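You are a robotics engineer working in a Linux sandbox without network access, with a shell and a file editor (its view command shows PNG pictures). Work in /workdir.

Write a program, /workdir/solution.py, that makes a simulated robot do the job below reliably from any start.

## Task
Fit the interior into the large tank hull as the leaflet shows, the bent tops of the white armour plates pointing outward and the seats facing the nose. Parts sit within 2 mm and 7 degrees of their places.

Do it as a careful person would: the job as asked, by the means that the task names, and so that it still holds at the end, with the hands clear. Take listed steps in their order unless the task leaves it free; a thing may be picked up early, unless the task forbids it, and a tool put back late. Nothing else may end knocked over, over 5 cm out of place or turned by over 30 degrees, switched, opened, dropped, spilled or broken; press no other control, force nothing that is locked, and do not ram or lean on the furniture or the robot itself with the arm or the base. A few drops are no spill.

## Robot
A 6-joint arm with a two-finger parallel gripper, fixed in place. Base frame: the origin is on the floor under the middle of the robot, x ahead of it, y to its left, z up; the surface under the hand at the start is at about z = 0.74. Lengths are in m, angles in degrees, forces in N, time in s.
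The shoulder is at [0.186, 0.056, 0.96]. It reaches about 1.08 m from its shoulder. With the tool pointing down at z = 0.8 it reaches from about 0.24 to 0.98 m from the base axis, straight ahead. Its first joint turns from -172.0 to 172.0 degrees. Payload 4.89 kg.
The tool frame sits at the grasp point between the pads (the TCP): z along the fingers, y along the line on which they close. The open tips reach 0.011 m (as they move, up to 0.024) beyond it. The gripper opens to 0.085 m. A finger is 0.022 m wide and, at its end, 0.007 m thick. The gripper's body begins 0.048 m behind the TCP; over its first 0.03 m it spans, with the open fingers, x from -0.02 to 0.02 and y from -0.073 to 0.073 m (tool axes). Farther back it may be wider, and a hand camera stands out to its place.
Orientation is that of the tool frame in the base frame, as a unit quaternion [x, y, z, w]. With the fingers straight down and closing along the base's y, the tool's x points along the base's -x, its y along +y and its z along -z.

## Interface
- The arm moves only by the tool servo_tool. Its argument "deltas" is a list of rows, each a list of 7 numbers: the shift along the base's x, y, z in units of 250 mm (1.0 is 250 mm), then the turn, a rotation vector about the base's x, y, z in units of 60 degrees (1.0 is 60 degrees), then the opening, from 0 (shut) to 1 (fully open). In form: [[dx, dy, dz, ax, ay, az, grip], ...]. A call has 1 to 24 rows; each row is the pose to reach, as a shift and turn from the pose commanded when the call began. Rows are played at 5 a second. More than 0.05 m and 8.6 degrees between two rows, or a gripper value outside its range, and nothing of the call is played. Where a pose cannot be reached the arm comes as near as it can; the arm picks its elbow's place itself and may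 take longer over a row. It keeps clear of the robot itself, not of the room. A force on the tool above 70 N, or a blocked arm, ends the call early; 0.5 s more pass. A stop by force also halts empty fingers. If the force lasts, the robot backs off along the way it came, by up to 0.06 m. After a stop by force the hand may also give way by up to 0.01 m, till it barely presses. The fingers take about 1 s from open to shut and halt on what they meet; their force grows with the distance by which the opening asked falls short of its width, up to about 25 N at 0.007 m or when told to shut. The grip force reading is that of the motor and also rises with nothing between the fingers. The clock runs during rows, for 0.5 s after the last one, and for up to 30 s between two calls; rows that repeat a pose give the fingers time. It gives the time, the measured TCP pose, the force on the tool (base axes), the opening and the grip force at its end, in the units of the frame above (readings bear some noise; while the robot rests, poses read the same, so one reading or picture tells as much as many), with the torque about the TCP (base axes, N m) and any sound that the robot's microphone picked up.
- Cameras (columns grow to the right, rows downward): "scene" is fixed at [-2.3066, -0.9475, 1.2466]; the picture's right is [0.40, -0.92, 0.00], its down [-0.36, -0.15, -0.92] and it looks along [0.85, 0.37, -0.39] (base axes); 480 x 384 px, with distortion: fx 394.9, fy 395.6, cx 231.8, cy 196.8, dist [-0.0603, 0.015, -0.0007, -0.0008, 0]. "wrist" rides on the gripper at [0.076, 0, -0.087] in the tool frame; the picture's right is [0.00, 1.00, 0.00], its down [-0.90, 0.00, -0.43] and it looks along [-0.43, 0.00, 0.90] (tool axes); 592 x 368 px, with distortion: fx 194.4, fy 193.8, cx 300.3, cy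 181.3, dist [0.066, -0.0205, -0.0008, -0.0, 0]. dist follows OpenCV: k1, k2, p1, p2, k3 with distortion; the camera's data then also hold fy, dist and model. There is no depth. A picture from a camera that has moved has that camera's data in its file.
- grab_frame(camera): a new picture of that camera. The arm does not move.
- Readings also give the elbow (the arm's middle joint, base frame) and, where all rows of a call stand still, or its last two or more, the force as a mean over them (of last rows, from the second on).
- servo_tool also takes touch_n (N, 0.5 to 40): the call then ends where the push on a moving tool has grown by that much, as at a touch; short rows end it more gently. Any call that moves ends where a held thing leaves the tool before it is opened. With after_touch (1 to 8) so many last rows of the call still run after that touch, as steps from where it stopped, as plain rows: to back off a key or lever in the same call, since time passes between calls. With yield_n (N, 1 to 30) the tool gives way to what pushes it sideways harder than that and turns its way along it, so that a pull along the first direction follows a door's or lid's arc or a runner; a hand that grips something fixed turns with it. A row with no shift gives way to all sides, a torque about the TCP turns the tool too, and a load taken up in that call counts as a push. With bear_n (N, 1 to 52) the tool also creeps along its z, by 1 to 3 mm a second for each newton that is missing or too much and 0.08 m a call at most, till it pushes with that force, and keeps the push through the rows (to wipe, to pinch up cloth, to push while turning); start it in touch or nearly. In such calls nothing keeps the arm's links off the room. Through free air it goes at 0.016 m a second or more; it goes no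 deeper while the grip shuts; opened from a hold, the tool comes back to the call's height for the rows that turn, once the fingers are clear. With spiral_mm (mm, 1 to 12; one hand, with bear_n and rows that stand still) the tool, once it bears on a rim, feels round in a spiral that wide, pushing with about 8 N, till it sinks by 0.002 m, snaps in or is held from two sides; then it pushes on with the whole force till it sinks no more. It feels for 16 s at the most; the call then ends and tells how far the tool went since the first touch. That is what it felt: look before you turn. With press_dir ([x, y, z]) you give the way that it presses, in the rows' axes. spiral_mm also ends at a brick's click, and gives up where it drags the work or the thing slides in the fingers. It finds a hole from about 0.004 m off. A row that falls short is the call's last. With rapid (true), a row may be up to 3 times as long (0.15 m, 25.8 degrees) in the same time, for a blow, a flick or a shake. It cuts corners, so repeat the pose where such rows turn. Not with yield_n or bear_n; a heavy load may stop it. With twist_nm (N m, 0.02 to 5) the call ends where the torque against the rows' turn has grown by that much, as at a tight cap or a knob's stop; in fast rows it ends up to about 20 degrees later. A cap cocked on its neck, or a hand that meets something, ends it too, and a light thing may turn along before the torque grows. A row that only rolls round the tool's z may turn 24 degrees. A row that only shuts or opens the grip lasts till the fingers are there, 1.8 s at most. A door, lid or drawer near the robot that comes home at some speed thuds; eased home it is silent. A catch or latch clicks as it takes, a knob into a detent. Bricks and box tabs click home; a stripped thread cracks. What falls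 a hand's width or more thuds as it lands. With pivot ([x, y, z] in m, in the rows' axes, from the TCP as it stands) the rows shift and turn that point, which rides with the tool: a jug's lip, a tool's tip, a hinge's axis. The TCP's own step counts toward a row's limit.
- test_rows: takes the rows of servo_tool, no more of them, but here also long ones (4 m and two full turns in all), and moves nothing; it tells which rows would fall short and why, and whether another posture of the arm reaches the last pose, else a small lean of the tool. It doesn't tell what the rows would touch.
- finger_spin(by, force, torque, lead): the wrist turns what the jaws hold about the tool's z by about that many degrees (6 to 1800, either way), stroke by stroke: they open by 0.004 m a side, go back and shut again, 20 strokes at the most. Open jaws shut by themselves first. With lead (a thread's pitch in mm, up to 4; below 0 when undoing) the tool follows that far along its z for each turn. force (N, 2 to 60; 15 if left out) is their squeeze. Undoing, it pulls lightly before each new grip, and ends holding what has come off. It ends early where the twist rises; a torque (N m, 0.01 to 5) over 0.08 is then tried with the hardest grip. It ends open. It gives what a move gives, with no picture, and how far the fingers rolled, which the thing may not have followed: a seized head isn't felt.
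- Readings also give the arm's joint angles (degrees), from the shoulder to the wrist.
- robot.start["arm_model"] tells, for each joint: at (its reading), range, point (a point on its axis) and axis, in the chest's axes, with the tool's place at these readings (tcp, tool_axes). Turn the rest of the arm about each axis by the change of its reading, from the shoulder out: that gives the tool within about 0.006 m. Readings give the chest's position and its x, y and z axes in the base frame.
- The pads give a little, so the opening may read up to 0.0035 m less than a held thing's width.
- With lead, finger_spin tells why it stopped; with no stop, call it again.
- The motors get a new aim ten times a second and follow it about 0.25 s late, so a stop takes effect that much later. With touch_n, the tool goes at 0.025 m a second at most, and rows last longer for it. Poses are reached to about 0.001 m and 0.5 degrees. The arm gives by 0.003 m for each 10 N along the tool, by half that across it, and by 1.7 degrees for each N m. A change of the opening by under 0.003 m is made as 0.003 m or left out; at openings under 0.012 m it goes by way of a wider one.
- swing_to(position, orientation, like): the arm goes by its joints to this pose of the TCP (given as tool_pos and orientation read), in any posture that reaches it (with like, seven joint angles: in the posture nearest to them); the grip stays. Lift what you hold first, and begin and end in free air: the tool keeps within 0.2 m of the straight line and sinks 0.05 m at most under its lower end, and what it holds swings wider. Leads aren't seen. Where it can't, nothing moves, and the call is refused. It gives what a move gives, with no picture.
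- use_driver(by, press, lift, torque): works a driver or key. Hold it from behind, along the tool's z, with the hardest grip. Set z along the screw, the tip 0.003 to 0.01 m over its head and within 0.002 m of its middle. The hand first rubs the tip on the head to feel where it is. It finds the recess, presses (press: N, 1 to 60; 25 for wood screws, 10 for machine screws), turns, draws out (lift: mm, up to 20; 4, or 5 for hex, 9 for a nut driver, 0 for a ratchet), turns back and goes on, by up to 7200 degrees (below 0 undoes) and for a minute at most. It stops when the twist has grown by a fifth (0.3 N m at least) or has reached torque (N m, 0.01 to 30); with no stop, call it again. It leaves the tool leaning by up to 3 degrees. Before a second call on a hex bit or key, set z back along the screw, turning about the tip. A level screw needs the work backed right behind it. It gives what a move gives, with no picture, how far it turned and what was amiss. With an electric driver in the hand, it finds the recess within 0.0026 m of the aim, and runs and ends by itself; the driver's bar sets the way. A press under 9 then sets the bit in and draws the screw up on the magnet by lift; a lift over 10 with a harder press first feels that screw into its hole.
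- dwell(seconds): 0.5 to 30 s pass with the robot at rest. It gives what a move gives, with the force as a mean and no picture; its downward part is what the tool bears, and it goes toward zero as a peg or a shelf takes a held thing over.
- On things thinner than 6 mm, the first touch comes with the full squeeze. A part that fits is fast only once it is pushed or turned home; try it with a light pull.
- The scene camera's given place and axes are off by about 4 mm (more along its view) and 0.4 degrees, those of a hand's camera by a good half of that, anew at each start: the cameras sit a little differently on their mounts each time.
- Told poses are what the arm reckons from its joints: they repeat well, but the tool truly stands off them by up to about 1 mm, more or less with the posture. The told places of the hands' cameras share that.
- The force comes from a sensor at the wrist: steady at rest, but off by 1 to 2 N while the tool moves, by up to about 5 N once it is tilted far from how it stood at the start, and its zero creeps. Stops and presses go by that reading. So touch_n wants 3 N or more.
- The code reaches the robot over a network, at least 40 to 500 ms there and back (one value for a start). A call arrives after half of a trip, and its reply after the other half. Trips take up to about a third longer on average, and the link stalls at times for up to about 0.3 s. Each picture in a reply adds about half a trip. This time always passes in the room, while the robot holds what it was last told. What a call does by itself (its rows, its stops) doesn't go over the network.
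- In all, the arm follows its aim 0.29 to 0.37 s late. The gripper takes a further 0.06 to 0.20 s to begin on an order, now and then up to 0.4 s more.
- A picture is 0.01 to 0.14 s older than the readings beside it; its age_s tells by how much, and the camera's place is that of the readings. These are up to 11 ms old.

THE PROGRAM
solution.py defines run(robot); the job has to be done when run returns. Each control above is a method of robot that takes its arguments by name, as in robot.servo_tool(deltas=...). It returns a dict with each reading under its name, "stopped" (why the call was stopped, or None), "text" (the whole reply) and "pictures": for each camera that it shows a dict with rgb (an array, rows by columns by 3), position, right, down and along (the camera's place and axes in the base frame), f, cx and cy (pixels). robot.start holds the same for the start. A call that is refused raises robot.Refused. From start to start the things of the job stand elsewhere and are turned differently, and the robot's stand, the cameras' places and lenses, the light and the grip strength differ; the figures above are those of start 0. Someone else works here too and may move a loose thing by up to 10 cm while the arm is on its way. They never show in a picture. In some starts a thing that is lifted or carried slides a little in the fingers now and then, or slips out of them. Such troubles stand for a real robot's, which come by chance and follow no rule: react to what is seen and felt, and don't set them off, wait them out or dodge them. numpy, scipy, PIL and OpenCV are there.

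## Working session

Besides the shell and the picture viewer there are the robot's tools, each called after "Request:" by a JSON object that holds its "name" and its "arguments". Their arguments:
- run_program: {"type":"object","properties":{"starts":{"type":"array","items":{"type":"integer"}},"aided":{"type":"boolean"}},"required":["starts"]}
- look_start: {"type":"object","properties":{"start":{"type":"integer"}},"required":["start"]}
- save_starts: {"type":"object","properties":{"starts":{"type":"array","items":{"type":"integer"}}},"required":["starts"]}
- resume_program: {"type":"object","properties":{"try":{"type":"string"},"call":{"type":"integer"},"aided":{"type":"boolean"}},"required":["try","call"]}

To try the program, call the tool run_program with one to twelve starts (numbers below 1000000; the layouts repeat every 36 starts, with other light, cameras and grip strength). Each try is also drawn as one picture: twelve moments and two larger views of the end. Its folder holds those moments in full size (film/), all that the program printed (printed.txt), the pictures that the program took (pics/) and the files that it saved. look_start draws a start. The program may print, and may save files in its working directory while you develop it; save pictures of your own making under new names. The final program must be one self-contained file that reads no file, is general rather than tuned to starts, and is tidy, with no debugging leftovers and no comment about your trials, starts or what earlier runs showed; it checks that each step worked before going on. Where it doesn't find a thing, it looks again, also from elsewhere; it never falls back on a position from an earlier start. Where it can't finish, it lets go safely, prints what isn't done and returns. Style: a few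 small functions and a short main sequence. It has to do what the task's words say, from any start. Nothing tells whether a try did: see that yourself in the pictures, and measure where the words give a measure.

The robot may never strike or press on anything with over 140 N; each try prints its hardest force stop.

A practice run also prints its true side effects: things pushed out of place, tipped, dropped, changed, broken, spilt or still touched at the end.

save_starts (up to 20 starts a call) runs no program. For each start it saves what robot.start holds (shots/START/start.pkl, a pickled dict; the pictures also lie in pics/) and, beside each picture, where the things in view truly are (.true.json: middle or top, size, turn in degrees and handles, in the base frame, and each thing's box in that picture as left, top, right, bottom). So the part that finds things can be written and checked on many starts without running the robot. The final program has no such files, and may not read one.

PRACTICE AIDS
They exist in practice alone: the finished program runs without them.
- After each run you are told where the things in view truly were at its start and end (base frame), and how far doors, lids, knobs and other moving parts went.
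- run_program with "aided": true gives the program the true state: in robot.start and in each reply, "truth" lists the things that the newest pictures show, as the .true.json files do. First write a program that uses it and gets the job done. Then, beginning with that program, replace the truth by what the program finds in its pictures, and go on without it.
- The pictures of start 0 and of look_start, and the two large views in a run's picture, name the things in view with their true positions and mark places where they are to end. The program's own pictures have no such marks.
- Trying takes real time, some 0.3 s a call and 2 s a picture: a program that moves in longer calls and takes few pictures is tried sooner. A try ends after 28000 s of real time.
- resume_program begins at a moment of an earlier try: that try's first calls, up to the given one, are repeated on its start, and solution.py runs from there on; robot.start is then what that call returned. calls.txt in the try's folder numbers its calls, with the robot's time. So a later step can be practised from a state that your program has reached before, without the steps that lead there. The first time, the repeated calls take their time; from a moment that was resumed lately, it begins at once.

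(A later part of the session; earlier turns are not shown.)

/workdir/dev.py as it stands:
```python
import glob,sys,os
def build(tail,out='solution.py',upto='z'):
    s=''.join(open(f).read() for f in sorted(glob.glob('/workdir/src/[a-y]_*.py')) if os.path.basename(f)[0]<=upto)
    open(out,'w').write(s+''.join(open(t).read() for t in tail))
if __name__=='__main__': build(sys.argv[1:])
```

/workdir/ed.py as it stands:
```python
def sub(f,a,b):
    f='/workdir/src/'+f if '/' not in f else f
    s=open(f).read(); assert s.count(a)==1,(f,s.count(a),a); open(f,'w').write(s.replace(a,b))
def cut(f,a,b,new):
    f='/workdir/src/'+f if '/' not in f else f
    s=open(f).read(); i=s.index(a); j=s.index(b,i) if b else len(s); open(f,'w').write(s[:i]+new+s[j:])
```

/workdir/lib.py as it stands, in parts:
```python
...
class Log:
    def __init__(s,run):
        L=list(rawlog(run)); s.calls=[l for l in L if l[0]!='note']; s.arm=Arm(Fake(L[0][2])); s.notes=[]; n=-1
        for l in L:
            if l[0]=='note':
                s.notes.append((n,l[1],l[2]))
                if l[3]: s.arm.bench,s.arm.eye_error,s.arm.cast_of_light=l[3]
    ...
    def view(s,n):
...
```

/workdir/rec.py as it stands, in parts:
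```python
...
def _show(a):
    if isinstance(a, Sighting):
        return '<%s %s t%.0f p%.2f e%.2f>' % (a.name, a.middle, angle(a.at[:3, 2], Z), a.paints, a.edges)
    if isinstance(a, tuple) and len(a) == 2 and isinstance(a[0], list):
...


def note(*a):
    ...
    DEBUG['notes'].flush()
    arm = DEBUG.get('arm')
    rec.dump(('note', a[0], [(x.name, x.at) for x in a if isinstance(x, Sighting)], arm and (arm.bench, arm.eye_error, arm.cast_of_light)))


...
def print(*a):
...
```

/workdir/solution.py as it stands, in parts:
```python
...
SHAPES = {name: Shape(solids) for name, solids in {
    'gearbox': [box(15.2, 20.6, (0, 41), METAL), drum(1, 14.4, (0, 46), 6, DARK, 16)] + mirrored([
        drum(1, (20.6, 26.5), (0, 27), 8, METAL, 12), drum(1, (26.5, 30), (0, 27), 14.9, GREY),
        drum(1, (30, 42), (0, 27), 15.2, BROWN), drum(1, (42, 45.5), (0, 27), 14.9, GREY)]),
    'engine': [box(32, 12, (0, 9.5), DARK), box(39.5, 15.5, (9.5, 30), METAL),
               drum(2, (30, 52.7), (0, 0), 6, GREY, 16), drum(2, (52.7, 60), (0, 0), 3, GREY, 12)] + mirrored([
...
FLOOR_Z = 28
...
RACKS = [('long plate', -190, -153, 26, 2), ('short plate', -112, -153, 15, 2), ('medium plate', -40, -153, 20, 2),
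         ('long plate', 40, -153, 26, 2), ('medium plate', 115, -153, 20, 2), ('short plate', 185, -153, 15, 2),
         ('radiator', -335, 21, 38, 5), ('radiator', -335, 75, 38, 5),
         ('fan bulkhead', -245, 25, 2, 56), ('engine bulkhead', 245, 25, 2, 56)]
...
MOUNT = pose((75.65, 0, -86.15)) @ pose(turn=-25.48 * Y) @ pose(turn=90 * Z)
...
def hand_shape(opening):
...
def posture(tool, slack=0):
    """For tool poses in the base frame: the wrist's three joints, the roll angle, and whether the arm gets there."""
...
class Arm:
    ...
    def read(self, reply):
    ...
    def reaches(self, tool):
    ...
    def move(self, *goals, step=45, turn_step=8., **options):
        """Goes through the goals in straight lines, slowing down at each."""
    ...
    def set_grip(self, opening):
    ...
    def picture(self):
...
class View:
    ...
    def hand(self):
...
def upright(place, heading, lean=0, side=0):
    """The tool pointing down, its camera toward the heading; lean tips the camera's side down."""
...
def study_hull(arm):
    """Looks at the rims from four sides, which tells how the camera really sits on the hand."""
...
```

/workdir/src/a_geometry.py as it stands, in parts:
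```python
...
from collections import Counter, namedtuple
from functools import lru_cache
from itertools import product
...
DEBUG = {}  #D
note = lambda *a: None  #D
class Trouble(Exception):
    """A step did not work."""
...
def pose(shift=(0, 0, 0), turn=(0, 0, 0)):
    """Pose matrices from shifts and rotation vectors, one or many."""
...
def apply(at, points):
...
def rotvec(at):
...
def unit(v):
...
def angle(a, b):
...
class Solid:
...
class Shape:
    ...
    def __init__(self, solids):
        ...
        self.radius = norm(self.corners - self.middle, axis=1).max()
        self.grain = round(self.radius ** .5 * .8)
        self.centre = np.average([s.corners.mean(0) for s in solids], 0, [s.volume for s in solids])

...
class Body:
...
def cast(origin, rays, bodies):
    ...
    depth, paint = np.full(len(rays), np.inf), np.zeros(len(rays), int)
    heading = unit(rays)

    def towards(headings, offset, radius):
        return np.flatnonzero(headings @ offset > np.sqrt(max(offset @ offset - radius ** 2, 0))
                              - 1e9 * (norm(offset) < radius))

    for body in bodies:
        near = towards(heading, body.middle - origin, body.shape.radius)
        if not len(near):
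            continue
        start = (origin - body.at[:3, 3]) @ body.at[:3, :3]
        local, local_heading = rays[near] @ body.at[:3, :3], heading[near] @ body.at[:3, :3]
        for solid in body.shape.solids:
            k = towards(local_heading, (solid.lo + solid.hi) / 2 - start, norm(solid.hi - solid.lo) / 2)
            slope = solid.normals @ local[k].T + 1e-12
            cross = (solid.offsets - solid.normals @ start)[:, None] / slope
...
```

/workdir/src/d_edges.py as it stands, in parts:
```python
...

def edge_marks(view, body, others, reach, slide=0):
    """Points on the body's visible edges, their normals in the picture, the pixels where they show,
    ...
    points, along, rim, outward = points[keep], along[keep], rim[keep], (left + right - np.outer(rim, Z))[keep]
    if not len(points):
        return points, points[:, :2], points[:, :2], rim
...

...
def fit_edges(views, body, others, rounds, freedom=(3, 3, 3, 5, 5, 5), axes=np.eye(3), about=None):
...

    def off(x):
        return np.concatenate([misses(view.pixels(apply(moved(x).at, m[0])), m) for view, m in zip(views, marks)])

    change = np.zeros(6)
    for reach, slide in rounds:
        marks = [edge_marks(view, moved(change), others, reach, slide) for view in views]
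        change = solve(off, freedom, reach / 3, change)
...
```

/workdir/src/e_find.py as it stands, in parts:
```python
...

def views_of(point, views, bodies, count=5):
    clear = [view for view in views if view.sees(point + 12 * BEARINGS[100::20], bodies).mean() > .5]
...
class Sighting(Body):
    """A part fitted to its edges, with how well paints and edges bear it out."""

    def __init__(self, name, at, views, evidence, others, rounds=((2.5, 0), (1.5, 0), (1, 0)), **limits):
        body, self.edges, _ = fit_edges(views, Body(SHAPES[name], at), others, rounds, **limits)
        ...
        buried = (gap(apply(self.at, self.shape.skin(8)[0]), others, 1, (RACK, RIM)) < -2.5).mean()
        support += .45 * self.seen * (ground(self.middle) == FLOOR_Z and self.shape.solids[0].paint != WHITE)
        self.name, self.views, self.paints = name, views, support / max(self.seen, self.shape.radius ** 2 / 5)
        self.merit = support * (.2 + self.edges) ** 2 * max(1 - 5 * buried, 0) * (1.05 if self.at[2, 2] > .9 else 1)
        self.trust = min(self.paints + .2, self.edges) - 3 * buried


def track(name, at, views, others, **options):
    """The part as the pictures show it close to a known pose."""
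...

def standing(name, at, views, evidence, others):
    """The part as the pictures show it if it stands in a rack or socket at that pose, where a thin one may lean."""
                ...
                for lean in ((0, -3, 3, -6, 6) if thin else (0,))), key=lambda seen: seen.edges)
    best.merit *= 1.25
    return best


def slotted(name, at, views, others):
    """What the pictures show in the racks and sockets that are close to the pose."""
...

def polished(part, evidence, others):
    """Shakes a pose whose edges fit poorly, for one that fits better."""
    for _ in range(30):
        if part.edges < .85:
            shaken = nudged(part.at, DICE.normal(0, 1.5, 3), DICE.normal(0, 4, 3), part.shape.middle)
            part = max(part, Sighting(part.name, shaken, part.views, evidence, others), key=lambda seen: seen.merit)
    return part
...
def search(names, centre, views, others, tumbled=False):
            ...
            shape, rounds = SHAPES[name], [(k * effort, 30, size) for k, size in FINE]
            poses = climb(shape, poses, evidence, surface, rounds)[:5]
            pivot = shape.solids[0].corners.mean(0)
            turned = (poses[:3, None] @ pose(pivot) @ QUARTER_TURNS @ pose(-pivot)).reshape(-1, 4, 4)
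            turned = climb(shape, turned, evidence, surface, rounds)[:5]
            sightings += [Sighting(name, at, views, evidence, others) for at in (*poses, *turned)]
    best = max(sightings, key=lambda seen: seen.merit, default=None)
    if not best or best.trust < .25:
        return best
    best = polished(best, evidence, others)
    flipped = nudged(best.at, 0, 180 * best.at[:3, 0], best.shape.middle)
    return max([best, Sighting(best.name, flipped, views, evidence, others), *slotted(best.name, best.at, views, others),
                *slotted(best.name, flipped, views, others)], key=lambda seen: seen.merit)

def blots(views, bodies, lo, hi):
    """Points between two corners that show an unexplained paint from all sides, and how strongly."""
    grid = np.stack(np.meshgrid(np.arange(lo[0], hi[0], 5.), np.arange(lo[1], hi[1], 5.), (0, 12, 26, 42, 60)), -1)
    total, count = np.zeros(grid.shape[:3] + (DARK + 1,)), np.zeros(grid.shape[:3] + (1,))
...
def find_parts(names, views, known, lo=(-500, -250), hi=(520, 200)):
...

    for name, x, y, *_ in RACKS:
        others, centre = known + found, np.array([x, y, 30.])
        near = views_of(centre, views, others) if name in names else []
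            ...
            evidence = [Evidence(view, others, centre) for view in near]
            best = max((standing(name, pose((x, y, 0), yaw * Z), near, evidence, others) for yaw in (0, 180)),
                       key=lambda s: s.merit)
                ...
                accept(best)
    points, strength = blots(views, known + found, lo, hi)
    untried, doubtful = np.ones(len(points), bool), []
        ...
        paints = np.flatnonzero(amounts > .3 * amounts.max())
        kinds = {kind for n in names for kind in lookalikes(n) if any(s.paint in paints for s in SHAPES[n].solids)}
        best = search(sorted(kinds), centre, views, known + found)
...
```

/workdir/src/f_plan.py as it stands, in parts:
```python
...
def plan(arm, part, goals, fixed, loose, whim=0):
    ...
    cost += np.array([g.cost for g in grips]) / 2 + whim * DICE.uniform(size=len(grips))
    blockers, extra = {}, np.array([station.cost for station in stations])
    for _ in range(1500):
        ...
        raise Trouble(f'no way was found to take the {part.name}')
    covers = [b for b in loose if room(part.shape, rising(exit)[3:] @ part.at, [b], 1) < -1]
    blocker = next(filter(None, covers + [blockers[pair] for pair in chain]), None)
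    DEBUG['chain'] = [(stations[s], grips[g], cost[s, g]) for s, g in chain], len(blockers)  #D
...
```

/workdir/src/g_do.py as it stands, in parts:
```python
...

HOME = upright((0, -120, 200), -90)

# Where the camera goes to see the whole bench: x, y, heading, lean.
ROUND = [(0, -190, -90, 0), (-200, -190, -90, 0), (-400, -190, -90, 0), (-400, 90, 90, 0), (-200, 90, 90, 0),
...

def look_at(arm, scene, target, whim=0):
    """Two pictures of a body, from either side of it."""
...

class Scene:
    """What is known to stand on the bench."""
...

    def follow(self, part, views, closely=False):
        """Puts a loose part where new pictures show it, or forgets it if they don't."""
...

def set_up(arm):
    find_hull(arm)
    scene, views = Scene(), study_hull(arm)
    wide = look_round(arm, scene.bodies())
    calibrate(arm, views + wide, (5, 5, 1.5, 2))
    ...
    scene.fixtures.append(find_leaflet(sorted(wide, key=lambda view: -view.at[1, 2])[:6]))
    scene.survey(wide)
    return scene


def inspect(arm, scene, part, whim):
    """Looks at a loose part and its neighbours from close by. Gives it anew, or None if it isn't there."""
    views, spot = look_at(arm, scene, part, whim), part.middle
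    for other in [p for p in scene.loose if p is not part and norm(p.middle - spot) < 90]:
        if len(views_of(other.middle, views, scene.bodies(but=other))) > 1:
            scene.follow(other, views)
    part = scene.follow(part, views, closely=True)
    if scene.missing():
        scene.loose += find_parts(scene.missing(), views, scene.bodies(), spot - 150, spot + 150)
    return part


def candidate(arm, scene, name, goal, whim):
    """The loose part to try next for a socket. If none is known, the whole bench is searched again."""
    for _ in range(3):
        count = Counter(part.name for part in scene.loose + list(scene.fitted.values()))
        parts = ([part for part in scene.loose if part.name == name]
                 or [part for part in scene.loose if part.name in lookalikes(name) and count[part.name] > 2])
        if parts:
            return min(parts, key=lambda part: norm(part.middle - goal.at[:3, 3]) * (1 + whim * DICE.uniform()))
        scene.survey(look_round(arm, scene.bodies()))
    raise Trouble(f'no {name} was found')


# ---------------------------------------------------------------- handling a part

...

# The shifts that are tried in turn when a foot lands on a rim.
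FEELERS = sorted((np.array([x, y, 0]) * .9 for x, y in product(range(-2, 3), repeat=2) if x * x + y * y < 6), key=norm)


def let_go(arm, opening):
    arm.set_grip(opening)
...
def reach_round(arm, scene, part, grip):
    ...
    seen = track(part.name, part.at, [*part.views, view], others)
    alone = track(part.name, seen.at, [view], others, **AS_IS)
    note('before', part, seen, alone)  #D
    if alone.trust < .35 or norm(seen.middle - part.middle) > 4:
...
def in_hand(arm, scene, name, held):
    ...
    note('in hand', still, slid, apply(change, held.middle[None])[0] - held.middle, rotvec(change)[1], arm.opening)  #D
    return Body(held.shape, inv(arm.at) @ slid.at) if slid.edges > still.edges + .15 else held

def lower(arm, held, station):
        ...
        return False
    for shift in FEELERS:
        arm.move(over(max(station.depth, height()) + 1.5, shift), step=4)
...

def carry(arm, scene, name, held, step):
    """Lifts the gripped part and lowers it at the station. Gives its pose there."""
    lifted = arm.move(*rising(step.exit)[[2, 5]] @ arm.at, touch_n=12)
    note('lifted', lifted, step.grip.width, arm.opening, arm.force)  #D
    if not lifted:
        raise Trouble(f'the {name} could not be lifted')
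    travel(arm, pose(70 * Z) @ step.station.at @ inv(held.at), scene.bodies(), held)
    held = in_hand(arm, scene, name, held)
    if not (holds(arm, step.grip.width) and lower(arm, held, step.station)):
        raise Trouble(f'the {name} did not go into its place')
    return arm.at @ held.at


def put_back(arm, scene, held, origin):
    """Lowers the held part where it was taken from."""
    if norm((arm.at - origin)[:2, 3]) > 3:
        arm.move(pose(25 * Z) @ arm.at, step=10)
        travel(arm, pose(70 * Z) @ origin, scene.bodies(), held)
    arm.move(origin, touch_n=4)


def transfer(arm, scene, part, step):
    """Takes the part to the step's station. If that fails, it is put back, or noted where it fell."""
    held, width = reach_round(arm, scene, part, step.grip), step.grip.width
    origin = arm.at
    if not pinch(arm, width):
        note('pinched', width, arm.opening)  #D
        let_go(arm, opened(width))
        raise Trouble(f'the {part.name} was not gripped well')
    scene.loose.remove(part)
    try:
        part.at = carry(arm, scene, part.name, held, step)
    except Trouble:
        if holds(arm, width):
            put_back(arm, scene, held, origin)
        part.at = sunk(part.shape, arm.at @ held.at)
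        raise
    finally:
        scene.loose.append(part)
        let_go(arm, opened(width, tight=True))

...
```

```bash
cd /workdir && kill -- -$(cat /tmp/bash_jobs.1000/f6d28aa8e8ec/pid); python3 -m cProfile -s cumtime tf.py 008_start9 2>&1 | grep -E 'e_find|d_edges|a_geom|c_arm|008_start' | head -32 | awk '{print $1,$2,$4,$6}' | sed 's#/workdir/src/##'
```

```text
008_start9 17 [1.5 0.56
1 0.004 66.089 e_find.py:280(find_parts)
14 0.026 55.384 e_find.py:231(search)
497 0.050 38.261 d_edges.py:57(fit_edges)
483 0.022 37.529 e_find.py:179(__init__)
6650 1.495 32.206 d_edges.py:5(edge_marks)
13638 12.026 25.290 a_geometry.py:219(cast)
89 0.258 22.183 e_find.py:152(climb)
440 0.014 21.704 e_find.py:154(merit)
6900 0.123 21.253 c_arm.py:131(sees)
487 0.111 19.991 e_find.py:148(likeness)
11 0.006 14.158 e_find.py:218(polished)
4391 3.776 12.692 e_find.py:82(support)
6594 5.891 9.886 e_find.py:75(lookup)
513259 3.732 8.299 a_geometry.py:224(towards)
2193 4.079 8.185 e_find.py:92(contour)
30 0.000 7.540 e_find.py:293(<genexpr>)
20 0.001 7.538 e_find.py:196(standing)
104 0.001 7.533 e_find.py:204(<genexpr>)
19978 1.312 6.875 d_edges.py:21(contrast)
26600 0.464 6.154 d_edges.py:31(<genexpr>)
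128 0.928 5.679 e_find.py:46(__init__)
1507 0.354 5.310 d_edges.py:40(solve)
11032 0.141 4.896 d_edges.py:62(off)
19782 2.119 3.995 e_find.py:78(<genexpr>)
75622 0.150 3.510 c_arm.py:121(pixels)
40222 0.488 2.435 c_arm.py:136(colours)
55909 0.217 2.405 d_edges.py:59(moved)
1 0.000 2.274 d_edges.py:108(calibrate)
14 0.000 2.247 d_edges.py:96(find_rims)
56296 0.358 2.205 a_geometry.py:44(nudged)
927 0.113 2.131 e_find.py:137(hover)
```

```bash
cd /workdir && cat > t.py <<'E'
from ed import *
cut('a_geometry.py','''    heading = unit(rays)

    def towards''','''            slope = solid.normals''','''    heading = unit(rays)

    def towards(headings, offsets, radii):
        spare = (offsets ** 2).sum(1) - radii ** 2
        return offsets @ headings.T > np.where(spare > 0, np.sqrt(np.abs(spare)), -np.inf)[:, None]

    middles, radii = np.array([b.middle for b in bodies]), np.array([b.shape.radius for b in bodies])
    for body, near in zip(bodies, map(np.flatnonzero, towards(heading, middles - origin, radii))):
        if not len(near):
            continue
        start, local = (origin - body.at[:3, 3]) @ body.at[:3, :3], rays[near] @ body.at[:3, :3]
        aimed = towards(heading[near] @ body.at[:3, :3], body.shape.middles - start, body.shape.radii)
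        for number in np.flatnonzero(aimed.any(1)):
            solid, k = body.shape.solids[number], np.flatnonzero(aimed[number])
''')
sub('a_geometry.py',"        self.grain =","        self.middles = np.array([s.lo + s.hi for s in solids]) / 2\n        self.radii = norm([s.hi - s.lo for s in solids], axis=1) / 2\n        self.grain =")
cut('d_edges.py','def edge_marks(','    if not len(points):','''def visible_edges(view, body, others):
    """The points of the body's outline that a picture can show, their directions, and which are on a socket's rim."""
    points, along, left, right, paint = body.shape.outline(2)
    keep, rim = body.shape.edges_shown(2, apply(inv(body.at), view.at[None, :3, 3])), paint == RIM
    if rim.any():
        keep &= rim & (left[:, 2] + right[:, 2] > .5)
    keep[keep] = view.sees(apply(body.at, points[keep]), [body, *others])
    return points[keep], along[keep], (left + right - np.outer(rim, Z))[keep], rim[keep]


def edge_marks(view, body, edges, reach, slide):
    """The edges' points, their normals in the picture, the pixels where they show, and which were found.
    With slide, all are first shifted together by up to that many pixels."""
    points, along, outward, rim = edges
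''')
sub('d_edges.py','''    change = np.zeros(6)
    for reach, slide in rounds:
        marks = [edge_marks(view, moved(change), others, reach, slide) for view in views]''','''    change, edges = np.zeros(6), [visible_edges(view, body, others) for view in views]
    for reach, slide in rounds:
        marks = [edge_marks(view, moved(change), seen, reach, slide) for view, seen in zip(views, edges)]''')
sub('d_edges.py','''        return np.concatenate([misses(view.pixels(apply(moved(x).at, m[0])), m) for view, m in zip(views, marks)])''','''        at = moved(x).at
        return np.concatenate([misses(view.flatten(apply(eye @ at, m[0])), m) for view, eye, m in zip(views, eyes, marks)])''')
sub('d_edges.py','''    change, edges = np.zeros(6), [visible_edges(view, body, others) for view in views]
''','''    change, eyes = np.zeros(6), [inv(view.at) for view in views]
    edges = [visible_edges(view, body, others) for view in views]
''')
sub('e_find.py',"climb(shape, poses, evidence, surface, rounds)[:5]","climb(shape, poses, evidence, surface, rounds)[:2 + effort]")
sub('e_find.py',"climb(shape, turned, evidence, surface, rounds)[:5]","climb(shape, turned, evidence, surface, rounds)[:2 + effort]")
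sub('e_find.py',"    best = polished(best, evidence, others)\n","    best = polished(best, evidence, others, 6 * effort)\n")
sub('e_find.py',"def polished(part, evidence, others):","def polished(part, evidence, others, tries):")
sub('e_find.py',"    for _ in range(30):\n        if part.edges","    for _ in range(tries):\n        if part.edges")
sub('e_find.py',"def views_of(point, views, bodies, count=5):","def views_of(point, views, bodies, count=4):")
E
python3 t.py; (python3 tc2.py 8 > o1.txt 2>&1 & python3 tf.py 0 3 6 8 9 > o2.txt 2>&1; wait); grep -E 'BAD|^8' o1.txt; cat o2.txt | cut -c1-200
```

```text
13 552 30  d2.2 t+61 y-89 p0.34 e0.59 m407 BAD
13 556 30  d8.3 t-5 y-1 p0.29 e0.67 m391 BAD
13 593 30  d2.6 t+3 y-180 p0.39 e0.66 m499 BAD
7 608 15  d5.5 t-10 y+3 p0.39 e0.60 m199 BAD
11 659 30  d4.4 t+23 y-180 p0.39 e0.49 m294 BAD
2 478 59  d14.5 t-0 y-180 p0.45 e0.86 m1043 BAD
8.0 14 20 5.8224712133407595
[ 75. 171.  -8.] 12.0 [ 445.47 -516.4   747.1 ] -135.04 008_start0 17 47s [1.72 1.4  0.5  0.78]
[ -1. 187.  -8.] 3.0 [ 516.24 -516.42  746.81] -134.99     gearbox [-394. -239.    9.] d 2.2 tilt 102/90 paints 0.49 edges 0.76 BAD
008_start3 17 41s [1.79 1.14 0.56 0.75]
[ 25. 183.  -8.] -0.0 [ 480.64 -550.87  746.78] -134.97 008_start6 17 84s [2.4  1.49 0.49 0.62]
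[-26. 175.  -8.] -10.0 [ 409.75 -550.55  746.94] -134.98     short plate [ 165. -183.   10.] d 4.0 tilt 92/90 paints 0.64 edges 0.75 BAD
008_start8 17 62s [2.32 1.08 0.48 0.66]
[ 38. 189.  -8.] -0.0 [ 480.57 -551.78  747.55] -135.01 008_start9 17 30s [1.37 1.12 0.57 0.77]
```

```bash
cd /workdir && cat > t.py <<'E'
from ed import *
sub('e_find.py',"""        support += .45 * self.seen * (ground(self.middle) == FLOOR_Z and self.shape.solids[0].paint != WHITE)
""","""        in_hull = ground(self.middle) == FLOOR_Z
        support += .45 * self.seen * (in_hull and self.shape.solids[0].paint != WHITE)
""")
sub('e_find.py',"min(self.paints + .2, self.edges)","min(self.paints + (.4 if in_hull else .2), self.edges)")
cut('e_find.py','def track(','def standing(','')
sub('e_find.py','''def polished(''','''def track(name, at, views, others):
    """The part as the pictures show it close to a known pose."""
    evidence = [Evidence(view, others, Body(SHAPES[name], at).middle) for view in views]
    return likeliest([Sighting(name, at, views, evidence, others), *slotted(name, at, views, evidence, others)])


def polished(''')
cut('e_find.py','def slotted(','def track(','''def slotted(name, at, views, evidence, others):
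    """What the pictures show in the racks and sockets that are close to the pose."""
    shape, slots = SHAPES[name], racks_for(name) + [goal for kind, goals in STEPS if kind == name for goal in goals]
    return [standing(name, slot.at, views, evidence, others) for slot in slots
            if norm(Body(shape, slot.at).middle - Body(shape, at).middle) < 15 and norm(rotvec(slot.at @ inv(at))) < 25]


''')
sub('e_find.py','''def standing(''','''def likeliest(sightings):
    return max(filter(None, sightings), key=lambda seen: seen.merit, default=None)


def standing(''')
sub('e_find.py',"    best.merit *= 1.25\n","    best.merit, best.trust = 1.25 * best.merit, best.trust + .1\n")
sub('e_find.py',"part = max(part, Sighting(part.name, shaken, part.views, evidence, others), key=lambda seen: seen.merit)","part = likeliest([part, Sighting(part.name, shaken, part.views, evidence, others)])")
sub('e_find.py',"best = max(sightings, key=lambda seen: seen.merit, default=None)\n    if not","best = likeliest(sightings)\n    if not")
cut('e_find.py','    return max([best, Sighting(best.name, flipped','\n\ndef blots','''    return likeliest([best, Sighting(best.name, flipped, views, evidence, others),
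                      *(seen for at in (best.at, flipped) for seen in slotted(best.name, at, views, evidence, others))])
''')
cut('e_find.py','''            best = max((standing(name, pose((x, y, 0)''','''    points, strength = blots''','''            best = likeliest(standing(name, pose((x, y, 0), yaw * Z), near, evidence, others) for yaw in (0, 180))
            if best.trust > .65:
                accept(best)
''')
cut('e_find.py','''        kinds = {kind for n in names''',None,'''        best = search(kinds(paints), centre, views, known + found)
        if best and best.trust > .68:
            accept(best)
            close &= norm(points - centre, axis=1) < 8
        else:
            doubtful.append((promise.max() + (best.trust if best else 0), centre, paints))
        untried &= ~close
    for _, centre, paints in sorted(doubtful, key=lambda spot: -spot[0])[:len(names) + 3]:
        if kinds(paints) and gap(centre[None], found) > 8:
            best = search(kinds(paints), centre, views, known + found, tumbled=True)
            if best and best.trust > .5:
                accept(best)
    return found
''')
sub('e_find.py','''    for name, x, y, *_ in RACKS:
        others,''','''    def kinds(paints):
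        return sorted({kind for n in names for kind in lookalikes(n) if any(s.paint in paints for s in SHAPES[n].solids)})

    for name, x, y, *_ in RACKS:
        others,''')
# planner
sub('f_plan.py',"""    blockers, extra = {}""","""    cost[1:1 + len(goals)] += [10 * ('plate' in part.name and g.width > 25) for g in grips]
    blockers, extra = {}""")
sub('f_plan.py',"""    covers = [b for b in loose if room(part.shape, rising(exit)[3:] @ part.at, [b], 1) < -1]
""","""    way = np.vstack([rising(exit)[3:] @ part.at, rising(0 * X) @ stations[chain[1][0]].at])
    covers = [b for b in loose if room(part.shape, way, [b], 1) < -1]
""")
# looking
cut('g_do.py','def look_at(','class Scene:','''def look_at(arm, scene, target, whim=0, earlier=()):
    """Two pictures of a body, from either side of it and away from where earlier ones were taken."""
    heading, lean, far = np.array(list(product(range(0, 360, 20), (0, -20, 20, -35), (1, 1.25, 1.5)))).T
    sights = far[:, None, None] * np.array([(-70, -45, 155), (70, -45, 155)])
    tools = upright(target.middle, heading, lean)[:, None] @ MOUNT @ pose(-sights) @ inv(MOUNT)
    tools[..., :3, 3] -= (upright((0, 0, 0), heading, lean) @ MOUNT)[:, None, :3, 3]
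    points, area, _ = target.shape.skin(10)
    points, area, bodies = apply(target.at, points), area @ target.at[:3, :3].T, scene.bodies(but=target)

    def shown(eye):
        return np.maximum(area @ unit(eye - target.middle), 0) @ (cast(eye, points - eye, bodies)[0] > .95)

    cost = np.full(len(tools), np.inf)
    for k in np.flatnonzero(arm.reaches(tools).all(1)):
        eyes = (tools[k] @ MOUNT)[:, :3, 3]
        turning = abs(posture(arm.bench @ tools[k, 0])[1] - posture(arm.told)[1])
        repeats = sum(np.exp(-norm(eyes - view.at[:3, 3], axis=1) / 50).sum() for view in earlier)
        cost[k] = (abs(lean[k]) / 40 + 2 * far[k] + turning / 200 + 3 * repeats + whim * DICE.uniform()
                   - np.log([shown(eye) + 50 for eye in eyes]).sum())
    bodies = scene.bodies()
    for k in np.argsort(cost)[:np.isfinite(cost).sum()]:
        if arm_room(arm, tools[k], bodies).min() > 5 and room(hand_shape(round(arm.grip)), tools[k], bodies, 19) > 18:
            views = []
            for tool in sorted(tools[k], key=lambda tool: norm(tool - arm.at)):
                travel(arm, tool, bodies)
                views.append(arm.picture())
            return views
    raise Trouble('no place was found to look from')


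''')
cut('g_do.py','    def follow(self','def set_up(','''    def follow(self, part, views):
        """Puts a loose part where new pictures show it, or forgets it if they show that it is gone."""
        others = self.bodies(but=part)
        if len(views_of(part.middle, views, others)) > 1:
            seen = track(part.name, part.at, views, others)
            note('follow', part, '->', seen)  #D
            if not .3 < seen.trust < .6:
                self.loose.remove(part)
                self.loose += [seen] * (seen.trust >= .6)


''')
cut('g_do.py','def inspect(','def candidate(','''def inspect(arm, scene, part, whim):
    """Looks at a loose part from close by, from more sides if in doubt. Gives it anew, or None if it isn't there."""
    views, spot = look_at(arm, scene, part, whim), part.middle
    for other in [p for p in scene.loose if p is not part and norm(p.middle - spot) < 90]:
        scene.follow(other, views)
    others = scene.bodies(but=part)
    seen = track(part.name, part.at, views, others)
    first = seen  #D
    if seen.trust < .9:
        seen = likeliest([seen, search(lookalikes(part.name), spot, views, others)])
    note('check', part, '->', first, seen)  #D
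    for _ in range(2):
        if .3 < seen.trust and min(seen.trust + .1, seen.edges + .1 * seen.slotted) < SURE:
            views = views + look_at(arm, scene, part, whim, views)
            rivals = [search(lookalikes(part.name), at, views, others, tumbled=True) for at in (spot, seen.middle)]
            seen = likeliest([*rivals, *(track(p.name, p.at, views, others) for p in (part, seen))])
            note('again', *rivals, seen)  #D
    scene.loose.remove(part)
    scene.loose += [seen] * (seen.trust > .5)
    if scene.missing():
        scene.loose += find_parts(scene.missing(), views, scene.bodies(), spot - 150, spot + 150)
    return seen if seen in scene.loose else None


''')
sub('e_find.py',"    best.merit, best.trust = 1.25 * best.merit, best.trust + .1\n","    best.merit, best.trust, best.slotted = 1.25 * best.merit, best.trust + .1, True\n")
sub('e_find.py','''how well paints and edges bear it out."""
''','''how well paints and edges bear it out."""
    slotted = False
''')
sub('g_do.py',"HOME = upright((0, -120, 200), -90)\n","HOME = upright((0, -120, 200), -90)\nSURE = .72\n")
cut('g_do.py','# The shifts that are tried','def let_go(','''# The shifts that are tried in turn when a foot lands on a rim.
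FEELERS = 1.1 * np.array([0 * X, X, -X, Y, -Y, 0 * X, X + Y, -X - Y, X - Y, Y - X, 2 * X, -2 * X, 2 * Y, -2 * Y])


''')
sub('g_do.py',"    alone = track(part.name, seen.at, [view], others, **AS_IS)\n","    alone = Sighting(part.name, seen.at, [view], [Evidence(view, others, seen.middle)], others, **AS_IS)\n")
sub('g_do.py',"if slid.edges > still.edges + .15 else held","if slid.edges > max(still.edges + .2, .75) else held")
cut('g_do.py','    for shift in FEELERS:','def carry(','''    for count, shift in enumerate(FEELERS):
        arm.move(over(max(station.depth, height()) + 2, shift), step=4)
        arm.move(over(-2, shift), step=1.3, touch_n=3.5)
        note('landed', shift[:2], (arm.at @ held.at - station.at)[:3, 3], arm.force)  #D
        if 1.2 < height() < station.depth + 1:
            arm.move(over(-1.5, shift), step=.8, touch_n=8, yield_n=1)
            note('pushed', (arm.at @ held.at - station.at)[:3, 3], arm.force)  #D
        if height() < station.depth + (-3 if count < 5 else .5) or not station.depth:
            return True
    return False


def snug(arm, held, station):
    """Sets a plate's foot against the outer wall of its socket, so that the heavy top can't tip it outward."""
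    out = station.at[:3, 1]
    arm.move(pose(SNUG[0] * out + (arm.at @ held.at - station.at)[2, 3] * Z + .4 * Z) @ station.at
             @ pose(turn=SNUG[1] * X) @ inv(held.at), step=1)


SNUG = [.9, 1]


''')
cut('g_do.py','def carry(',None,'''def carry(arm, scene, name, held, step):
    """Lifts the gripped part and lowers it at the station. Gives it as it then sits in the hand."""
    lifted = arm.move(*rising(step.exit)[[2, 5]] @ arm.at, touch_n=12)
    note('lifted', lifted, step.grip.width, arm.opening, arm.force)  #D
    if not lifted:
        raise Trouble(f'the {name} could not be lifted')
    travel(arm, pose(70 * Z) @ step.station.at @ inv(held.at), scene.bodies(), held)
    held = in_hand(arm, scene, name, held)
    if not (holds(arm, step.grip.width) and lower(arm, held, step.station)):
        raise Trouble(f'the {name} did not go into its place')
    return held


def put_back(arm, scene, held, origin):
    """Lowers the held part where it was taken from or, failing that, where it is."""
    if norm((arm.at - origin)[:2, 3]) > 3:
        with suppress(Trouble):
            arm.move(pose(25 * Z) @ arm.at, step=10, touch_n=12)
            travel(arm, pose(70 * Z) @ origin, scene.bodies(), held)
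    arm.move(pose((origin - arm.at)[2, 3] * Z) @ arm.at, step=3, touch_n=4)


def transfer(arm, scene, part, step):
    """Takes the part to the step's station. If that fails, it is put back, or noted where it fell."""
    held, width = reach_round(arm, scene, part, step.grip), step.grip.width
    origin, there = arm.at, seated(part, [step.station])
    if not pinch(arm, width):
        note('pinched', width, arm.opening)  #D
        let_go(arm, opened(width))
        raise Trouble(f'the {part.name} was not gripped well')
    scene.loose.remove(part)
    try:
        held = held if there else carry(arm, scene, part.name, held, step)
        if 'plate' in part.name and step.station.at[2, 3] == FLOOR_Z:
            snug(arm, held, step.station)
        part.at = step.station.at
    except Trouble:
        if holds(arm, width):
            put_back(arm, scene, held, origin)
            part.at = arm.at @ held.at
        else:
            part.at = sunk(part.shape, arm.at @ held.at, relief(arm.at[:3, 3], scene.bodies()))
        raise
    finally:
        scene.loose.append(part)
        let_go(arm, opened(width, tight=True))


def seated(part, goals, within=3):
    """Whether the part stands in one of the goals. A plate's middle may be a little off, for it can lean."""
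    return any(norm(part.middle - Body(part.shape, goal.at).middle) < within and abs((part.at - goal.at)[2, 3]) < 1.6
               and norm(rotvec(part.at @ inv(goal.at))) < 7 for goal in goals)


def fit(arm, scene, name, goals):
    """Brings a part of that name into its socket, by way of racks or free ground where need be."""
    part, troubles, leaning = None, 0, 0
    for _ in range(30):
        try:
            part = part if part in scene.loose else candidate(arm, scene, name, goals[0], troubles)
            part = inspect(arm, scene, part, troubles)
            if part and part.name == name and seated(part, goals):
                leaning += 1
                if seated(part, goals, 1.6) or leaning > 2:
                    return part
            if part:
                part = advance(arm, scene, part, goals * (part.name == name), troubles)
        except Trouble as trouble:
            print(trouble)
            troubles += 1
            if troubles > 7:
                break
    raise Trouble(f'the {name} could not be fitted')


def advance(arm, scene, part, goals, whim):
    """Moves the part a step toward its goals, or aside if it has none. Gives the part to look at next."""
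    step = plan(arm, part, goals, scene.fixed(), [other for other in scene.loose if other is not part], whim)
    note('plan', part, DEBUG['chain'], step.exit, step.blocker)  #D
    if step.blocker:
        return step.blocker
    transfer(arm, scene, part, step)
    return part if goals else None


def review(arm, scene):
    """Looks over all fitted parts once more. One that has been knocked out of its place counts as loose again."""
    views = [view for number in (1, 5, 7) for view in look_at(arm, scene, scene.fitted[number])]
    for number, part in list(scene.fitted.items()):
        goals, others = STEPS[number][1], scene.bodies(but=part)
        near = views_of(part.middle + 15 * Z, views, others)
        seen = near and track(part.name, part.at, near, others)
        note('review', part, seen, len(near))  #D
        if not (seen and seen.trust > .55 and seated(seen, goals)):
            scene.loose.append(scene.fitted.pop(number))
            seen = inspect(arm, scene, part, 0)
            if seen and (seated(seen, goals) or seen.edges < SURE):
                scene.loose.remove(seen)
                scene.fitted[number] = part


def assemble(arm, scene):
    for _ in range(3):
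        for number, (name, goals) in enumerate(STEPS):
            if number not in scene.fitted:
                part = scene.fitted[number] = fit(arm, scene, name, goals)
                scene.loose.remove(part)
                goal = min(goals, key=lambda goal: norm(goal.at - part.at))  #D
                note('SEATED', part, part.middle - Body(part.shape, goal.at).middle, rotvec(part.at @ inv(goal.at)))  #D
        review(arm, scene)
        if len(scene.fitted) == len(STEPS):
            return


def run(robot):
    arm, scene = Arm(robot), Scene()
    DEBUG['arm'], DEBUG['scene'] = arm, scene  #D
    try:
        set_up(arm, scene)
        assemble(arm, scene)
        travel(arm, HOME, scene.bodies())
    except Trouble as trouble:
        print(trouble)
    left = [name for number, (name, _) in enumerate(STEPS) if number not in scene.fitted]
    print('Not fitted: ' + ', '.join(left) if left else 'All parts are fitted.')
    arm.picture()  #D
''')
sub('g_do.py',"def set_up(arm):","def set_up(arm, scene):")
sub('g_do.py',"    scene, views = Scene(), study_hull(arm)\n    wide = look_round(arm, scene.bodies())","    views, wide = study_hull(arm), look_round(arm, scene.bodies())")
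sub('g_do.py',"    scene.survey(wide)\n    return scene\n","    scene.survey(wide)\n")
sub('a_geometry.py',"from functools import","from contextlib import suppress\nfrom functools import")
sub('/workdir/rec.py',"""arm and (arm.bench, arm.eye_error, arm.cast_of_light)))""","""arm and (arm.bench, arm.eye_error, arm.cast_of_light),
              scene and ([b.at for b in scene.fixtures[3:]], {k: (b.name, b.at) for k, b in scene.fitted.items()}, [(b.name, b.at) for b in scene.loose])))""")
sub('/workdir/rec.py',"    arm = DEBUG.get('arm')\n","    arm, scene = DEBUG.get('arm'), DEBUG.get('scene')\n")
sub('/workdir/rec.py',"p%.2f e%.2f>' % (a.name, a.middle, angle(a.at[:3, 2], Z), a.paints, a.edges)","p%.2f e%.2f%s>' % (a.name, a.middle, angle(a.at[:3, 2], Z), a.paints, a.edges, 'S' * a.slotted)")
sub('/workdir/lib.py',"s.notes.append((n,l[1],l[2]))","s.notes.append((n,l[1],l[2])); s.states[n]=l[4] if len(l)>4 else None")
sub('/workdir/lib.py',"s.notes=[]; n=-1","s.notes=[]; s.states={}; n=-1")
E
python3 t.py; cat > m_snug.py <<'E'


def _run(robot):
    arm, scene = Arm(robot), Scene()
    DEBUG['arm'], DEBUG['scene'] = arm, scene
    set_up(arm, scene)
    name, goals = STEPS[11 if robot.start['tool_pos'][1] < -.33 else 14]
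    part = inspect(arm, scene, candidate(arm, scene, name, goals[0], 0), 0)
    step = plan(arm, part, goals, scene.fixed(), [o for o in scene.loose if o is not part], 0)
    note('plan', part, DEBUG['chain'])
    held = reach_round(arm, scene, part, step.grip)
    width = step.grip.width
    pinch(arm, width)
    scene.loose.remove(part)
    held = carry(arm, scene, name, held, step)

    def truth():
        T = [t for t in robot.grab_frame(camera='wrist')['truth'] if name.split()[0] in t['name']]
        return min(((apply(inv(arm.bench), np.array([t['centre']]) * 1000)[0] - Body(part.shape, step.station.at).middle, t['tilt']) for t in T), key=lambda p: norm(p[0]))

    res = {}
    for rep in range(4):
        for v in (None, (0, 0), (.9, 0), (.9, 1), (1.5, 1), (.6, 2), (0, 2), (1.3, 2.5)):
            if v:
                SNUG[:] = v
                snug(arm, held, step.station)
            f = norm(arm.force)
            arm.set_grip(opened(width, True))
            robot.dwell(seconds=1)
            c, t = truth()
            res.setdefault(v, []).append('t%d(F%.0f z%.0f)' % (t, f, c[2]))
            if norm(c) > 5:
                note('lost', v, res)
                return
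            arm.move(step.station.at @ inv(held.at), step=3)
            pinch(arm, width)
            arm.move(pose(3 * Z) @ arm.at, step=3)
            arm.move(pose(-2 * Z) @ step.station.at @ inv(held.at), step=1.3, touch_n=3.5)
    for v in res:
        note('RES', v, *res[v])
E
python3 dev.py rec.py m_snug.py; python3 -c "import ast;ast.parse(open('solution.py').read())"; python3 -m pyflakes solution.py 2>&1 | head
```

```text
python3.13: No module named pyflakes
```

Request:
{"name": "run_program", "arguments": {"starts": [7,4,11], "aided": true}}

```text
start 7: the program ran to its end; ended at 117 s after 43 calls; force stops 0; side effects: none; picture: runs/018_start7/film.png
truly, at the start (base frame, m): model gearbox middle [0.561, -0.278, 0.774], turned -135.0 degrees; model engine middle [0.645, -0.255, 0.778], turned 78.0 degrees; fan bulkhead middle [0.636, -0.431, 0.775], turned -135.0 degrees; engine bulkhead middle [0.29, -0.778, 0.775], turned -135.0 degrees; model radiator middle [0.697, -0.365, 0.776], turned -135.0 degrees; floor locker middle [0.301, -0.853, 0.758], turned -162.0 degrees; long inner armour plate middle [0.467, -0.34, 0.776], turned 45.0 degrees; medium inner armour plate middle [0.153, -0.628, 0.754], turned 161.0 degrees; short inner armour plate middle [0.578, -0.223, 0.754], turned 3.0 degrees; model radiator middle [0.735, -0.403, 0.776], turned -135.0 degrees; floor locker middle [0.189, -0.784, 0.758], turned -74.0 degrees; crew seat middle [0.24, -0.827, 0.77], turned 145.0 degrees; long inner armour plate middle [0.313, -0.512, 0.776], turned -135.0 degrees; medium inner armour plate middle [0.443, -0.314, 0.755], turned -137.0 degrees; short inner armour plate middle [0.392, -0.449, 0.755], turned 157.0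 degrees
truly, at the end (base frame, m): model gearbox middle [0.561, -0.278, 0.774], turned -135.0 degrees; model engine middle [0.645, -0.255, 0.778], turned 78.0 degrees; fan bulkhead middle [0.636, -0.431, 0.775], turned -135.0 degrees; engine bulkhead middle [0.29, -0.778, 0.775], turned -135.0 degrees; model radiator middle [0.697, -0.365, 0.776], turned -135.0 degrees; floor locker middle [0.301, -0.853, 0.758], turned -162.0 degrees; crew seat middle [0.22, -0.981, 0.762], turned 55.0 degrees; long inner armour plate middle [0.467, -0.34, 0.776], turned 45.0 degrees; medium inner armour plate middle [0.153, -0.628, 0.754], turned 161.0 degrees; model radiator middle [0.735, -0.403, 0.776], turned -135.0 degrees; floor locker middle [0.189, -0.784, 0.758], turned -74.0 degrees; crew seat middle [0.24, -0.827, 0.77], turned 145.0 degrees; long inner armour plate middle [0.313, -0.512, 0.776], turned -135.0 degrees; medium inner armour plate middle [0.443, -0.314, 0.755], turned -137.0 degrees; short inner armour plate middle [0.392, -0.449, 0.755], turned 157.0 degrees; hull project board middle [0.414, -0.555, 0.75], turned -135.0 degrees
Traceback (most recent call last):
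  File "solution.py", line 1629, in run
    _run(DEBUG['rec'])
    ~~~~^^^^^^^^^^^^^^
  File "solution.py", line 1640, in _run
    part = inspect(arm, scene, candidate(arm, scene, name, goals[0], 0), 0)
  File "solution.py", line 1329, in inspect
    scene.loose += [seen] * (seen.trust > .5)
                   ~~~~~~~^~~~~~~~~~~~~~~~~~~
TypeError: can't multiply sequence by non-int of type 'numpy.bool'

start 4: the program ran to its end; ended at 116 s after 43 calls; force stops 0; side effects: none; picture: runs/018_start4/film.png
truly, at the start (base frame, m): model gearbox middle [0.73, -0.327, 0.774], turned 141.0 degrees; model engine middle [0.696, -0.223, 0.778], turned 171.0 degrees; fan bulkhead middle [0.707, -0.431, 0.775], turned -135.0 degrees; engine bulkhead middle [0.36, -0.778, 0.775], turned -135.0 degrees; model radiator middle [0.768, -0.365, 0.776], turned -135.0 degrees; floor locker middle [0.186, -0.898, 0.75], turned -49.0 degrees; crew seat middle [0.294, -0.87, 0.77], turned -17.0 degrees; long inner armour plate middle [0.538, -0.34, 0.776], turned 45.0 degrees; medium inner armour plate middle [0.221, -0.671, 0.754], turned -89.0 degrees; short inner armour plate middle [0.471, -0.334, 0.752], turned -122.0 degrees; model radiator middle [0.806, -0.403, 0.776], turned -135.0 degrees; floor locker middle [0.256, -0.974, 0.75], turned -63.0 degrees; crew seat middle [0.346, -0.9, 0.77], turned -80.0 degrees; long inner armour plate middle [0.384, -0.512, 0.776], turned -135.0 degrees; medium inner armour plate middle [0.344, -0.465, 0.752], turned 138.0 degrees; short inner armour plate middle [0.314, -0.603, 0.761], turned 59.0 degrees
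truly, at the end (base frame, m): model gearbox middle [0.73, -0.327, 0.774], turned 141.0 degrees; model engine middle [0.696, -0.223, 0.778], turned 171.0 degrees; fan bulkhead middle [0.707, -0.431, 0.775], turned -135.0 degrees; engine bulkhead middle [0.36, -0.778, 0.775], turned -135.0 degrees; model radiator middle [0.768, -0.365, 0.776], turned -135.0 degrees; floor locker middle [0.186, -0.898, 0.75], turned -49.0 degrees; crew seat middle [0.294, -0.87, 0.77], turned -17.0 degrees; long inner armour plate middle [0.538, -0.34, 0.776], turned 45.0 degrees; medium inner armour plate middle [0.221, -0.671, 0.754], turned -89.0 degrees; short inner armour plate middle [0.471, -0.334, 0.752], turned -122.0 degrees; model radiator middle [0.806, -0.403, 0.776], turned -135.0 degrees; floor locker middle [0.256, -0.974, 0.75], turned -63.0 degrees; crew seat middle [0.346, -0.9, 0.77], turned -80.0 degrees; long inner armour plate middle [0.384, -0.512, 0.776], turned -135.0 degrees; medium inner armour plate middle [0.344, -0.465, 0.752], turned 138.0 degrees; short inner armour plate middle [0.314, -0.603, 0.761], turned 59.0 degrees
Traceback (most recent call last):
  File "solution.py", line 1629, in run
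    _run(DEBUG['rec'])
    ~~~~^^^^^^^^^^^^^^
  File "solution.py", line 1640, in _run
    part = inspect(arm, scene, candidate(arm, scene, name, goals[0], 0), 0)
  File "solution.py", line 1315, in inspect
    scene.follow(other, views)
    ~~~~~~~~~~~~^^^^^^^^^^^^^^
  File "solution.py", line 1299, in follow
    self.loose += [seen] * (seen.trust >= .6)
                  ~~~~~~~^~~~~~~~~~~~~~~~~~~~
TypeError: can't multiply sequence by non-int of type 'numpy.bool'

start 11: the program ran to its end; ended at 124 s after 43 calls; force stops 0; side effects: none; picture: runs/018_start11/film.png
truly, at the start (base frame, m): model gearbox middle [0.672, -0.182, 0.774], turned -86.0 degrees; model engine middle [0.686, -0.283, 0.778], turned -135.0 degrees; round air cleaner middle [0.081, -0.684, 0.754], turned 145.0 degrees; fan bulkhead middle [0.672, -0.396, 0.775], turned -135.0 degrees; engine bulkhead middle [0.325, -0.742, 0.775], turned -135.0 degrees; model radiator middle [0.733, -0.33, 0.776], turned -135.0 degrees; floor locker middle [0.325, -0.82, 0.758], turned 89.0 degrees; crew seat middle [0.202, -0.788, 0.77], turned 109.0 degrees; medium inner armour plate middle [0.132, -0.64, 0.754], turned 32.0 degrees; model radiator middle [0.771, -0.368, 0.776], turned -135.0 degrees; floor locker middle [0.165, -0.864, 0.75], turned 40.0 degrees; crew seat middle [0.252, -0.651, 0.77], turned -125.0 degrees; long inner armour plate middle [0.349, -0.476, 0.776], turned -135.0 degrees; medium inner armour plate middle [0.359, -0.388, 0.753], turned -123.0 degrees; short inner armour plate middle [0.326, -0.419, 0.753], turned 76.0 degrees
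truly, at the end (base frame, m): model gearbox middle [0.672, -0.182, 0.774], turned -86.0 degrees; model engine middle [0.686, -0.283, 0.778], turned -135.0 degrees; fan bulkhead middle [0.672, -0.396, 0.775], turned -135.0 degrees; engine bulkhead middle [0.325, -0.742, 0.775], turned -135.0 degrees; model radiator middle [0.733, -0.33, 0.776], turned -135.0 degrees; floor locker middle [0.325, -0.82, 0.758], turned 89.0 degrees; long inner armour plate middle [0.502, -0.304, 0.776], turned 45.0 degrees; medium inner armour plate middle [0.132, -0.64, 0.754], turned 32.0 degrees; short inner armour plate middle [0.518, -0.238, 0.755], turned 179.0 degrees; model radiator middle [0.771, -0.368, 0.776], turned -135.0 degrees; floor locker middle [0.165, -0.864, 0.75], turned 40.0 degrees; crew seat middle [0.252, -0.651, 0.77], turned -125.0 degrees; long inner armour plate middle [0.349, -0.476, 0.776], turned -135.0 degrees; medium inner armour plate middle [0.359, -0.388, 0.753], turned -123.0 degrees; short inner armour plate middle [0.326, -0.419, 0.753], turned 76.0 degrees; hull project board middle [0.449, -0.52, 0.75], turned -135.0 degrees
Traceback (most recent call last):
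  File "solution.py", line 1629, in run
    _run(DEBUG['rec'])
    ~~~~^^^^^^^^^^^^^^
  File "solution.py", line 1640, in _run
    part = inspect(arm, scene, candidate(arm, scene, name, goals[0], 0), 0)
  File "solution.py", line 1315, in inspect
    scene.follow(other, views)
    ~~~~~~~~~~~~^^^^^^^^^^^^^^
  File "solution.py", line 1299, in follow
    self.loose += [seen] * (seen.trust >= .6)
                  ~~~~~~~^~~~~~~~~~~~~~~~~~~~
TypeError: can't multiply sequence by non-int of type 'numpy.bool'
```

```bash
cd /workdir; for s in 7 4 11; do echo == $s; python3 sh.py 018_start$s 36 9999 . 300; done
```

```text
== 7
39 found <lP [-189.9 -159.2 27.5] t4 p.63 e.85S> <lP [39.8 -146.6 27.5] t4 p.63 e.89S> <rad [-334.6 21 27.2] t0 p.72 e.75S> <rad [-334.5 74.8 27.2] t0 p.65 e.77S> <fB [-244.7 25.1 27] t0 p.80 e.87S> <eB [244.6 25 27] t0 p.57 e.78S> <seat [314.6 24 22.1] t1 p.67 e.76> <air [371.6 -122 7.4] t0 p.95 e.
43 check <lP [39.8 -146.6 27.5] t4 p.63 e.89S> -> <lP [39.7 -146.5 27.2] t4 p.69 e.90S> <lP [39.7 -146.5 27.2] t4 p.69 e.90S>
43 PRINT Traceback (most recent call last):
43 cpu 56.81
== 4
39 found <lP [-190 -159.4 27.4] t5 p.67 e.79S> <lP [40 -146.9 27.5] t5 p.67 e.92S> <rad [-334.9 21.1 27.6] t0 p.74 e.82S> <rad [-334.7 74.9 27.4] t0 p.70 e.77S> <fB [-244.8 25.3 27.2] t0 p.81 e.88S> <eB [244.7 24.9 27] t0 p.57 e.84S> <air [340.9 -127.2 7.3] t0 p.98 e.95> <mP [268 -149.3 6.7] t88 p.8
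43 follow <mP [35.6 -207.5 3.4] t90 p.63 e.83> -> <mP [35.4 -207.4 3.4] t90 p.74 e.90>
43 PRINT Traceback (most recent call last):
43 cpu 50.71
== 11
39 found <lP [-189.9 -159.3 27.4] t4 p.63 e.84S> <lP [39.8 -146.6 27.2] t5 p.63 e.87S> <rad [-335 20.8 27.6] t0 p.64 e.76S> <rad [-334.8 74.6 27.5] t0 p.57 e.77S> <fB [-244.9 24.9 27] t0 p.79 e.83S> <eB [245.2 25.3 27.1] t0 p.58 e.71S> <seat [363.7 -29.8 22.4] t1 p.59 e.71> <seat [231.9 -90.8 22.1] 
43 follow <sP [15.7 -202.6 4.8] t79 p.74 e.82> -> <sP [15.8 -203 4.9] t80 p.77 e.80>
43 PRINT Traceback (most recent call last):
43 cpu 53.21
```

```bash
cd /workdir && cat > t.py <<'E'
from ed import *
sub('g_do.py',"self.loose += [seen] * (seen.trust >= .6)","self.loose += [seen] if seen.trust >= .6 else []")
sub('g_do.py',"scene.loose += [seen] * (seen.trust > .5)","scene.loose += [seen] if seen.trust > .5 else []")
E
python3 t.py; python3 dev.py rec.py m_snug.py; grep -n '\] \* (' src/*.py | grep -v '^src/[abcd]' | cut -c1-170
```

```text
src/e_find.py:170:        trials = pose(pivots + shake[0] * (1, 1, .5), shake[1] * (1.5, 1.5, 2)) @ pose(-pivots) @ poses[kept, None]
src/f_plan.py:89:    level = np.ptp(ground(spots[:, None] + (part.shape.radius + 8) * unit(BEARINGS[::10] * (1, 1, 0))), axis=1) == 0
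src/g_do.py:36:    views, base = [], inv(arm.bench)[:3, 3] * (1, 1, 0)
```

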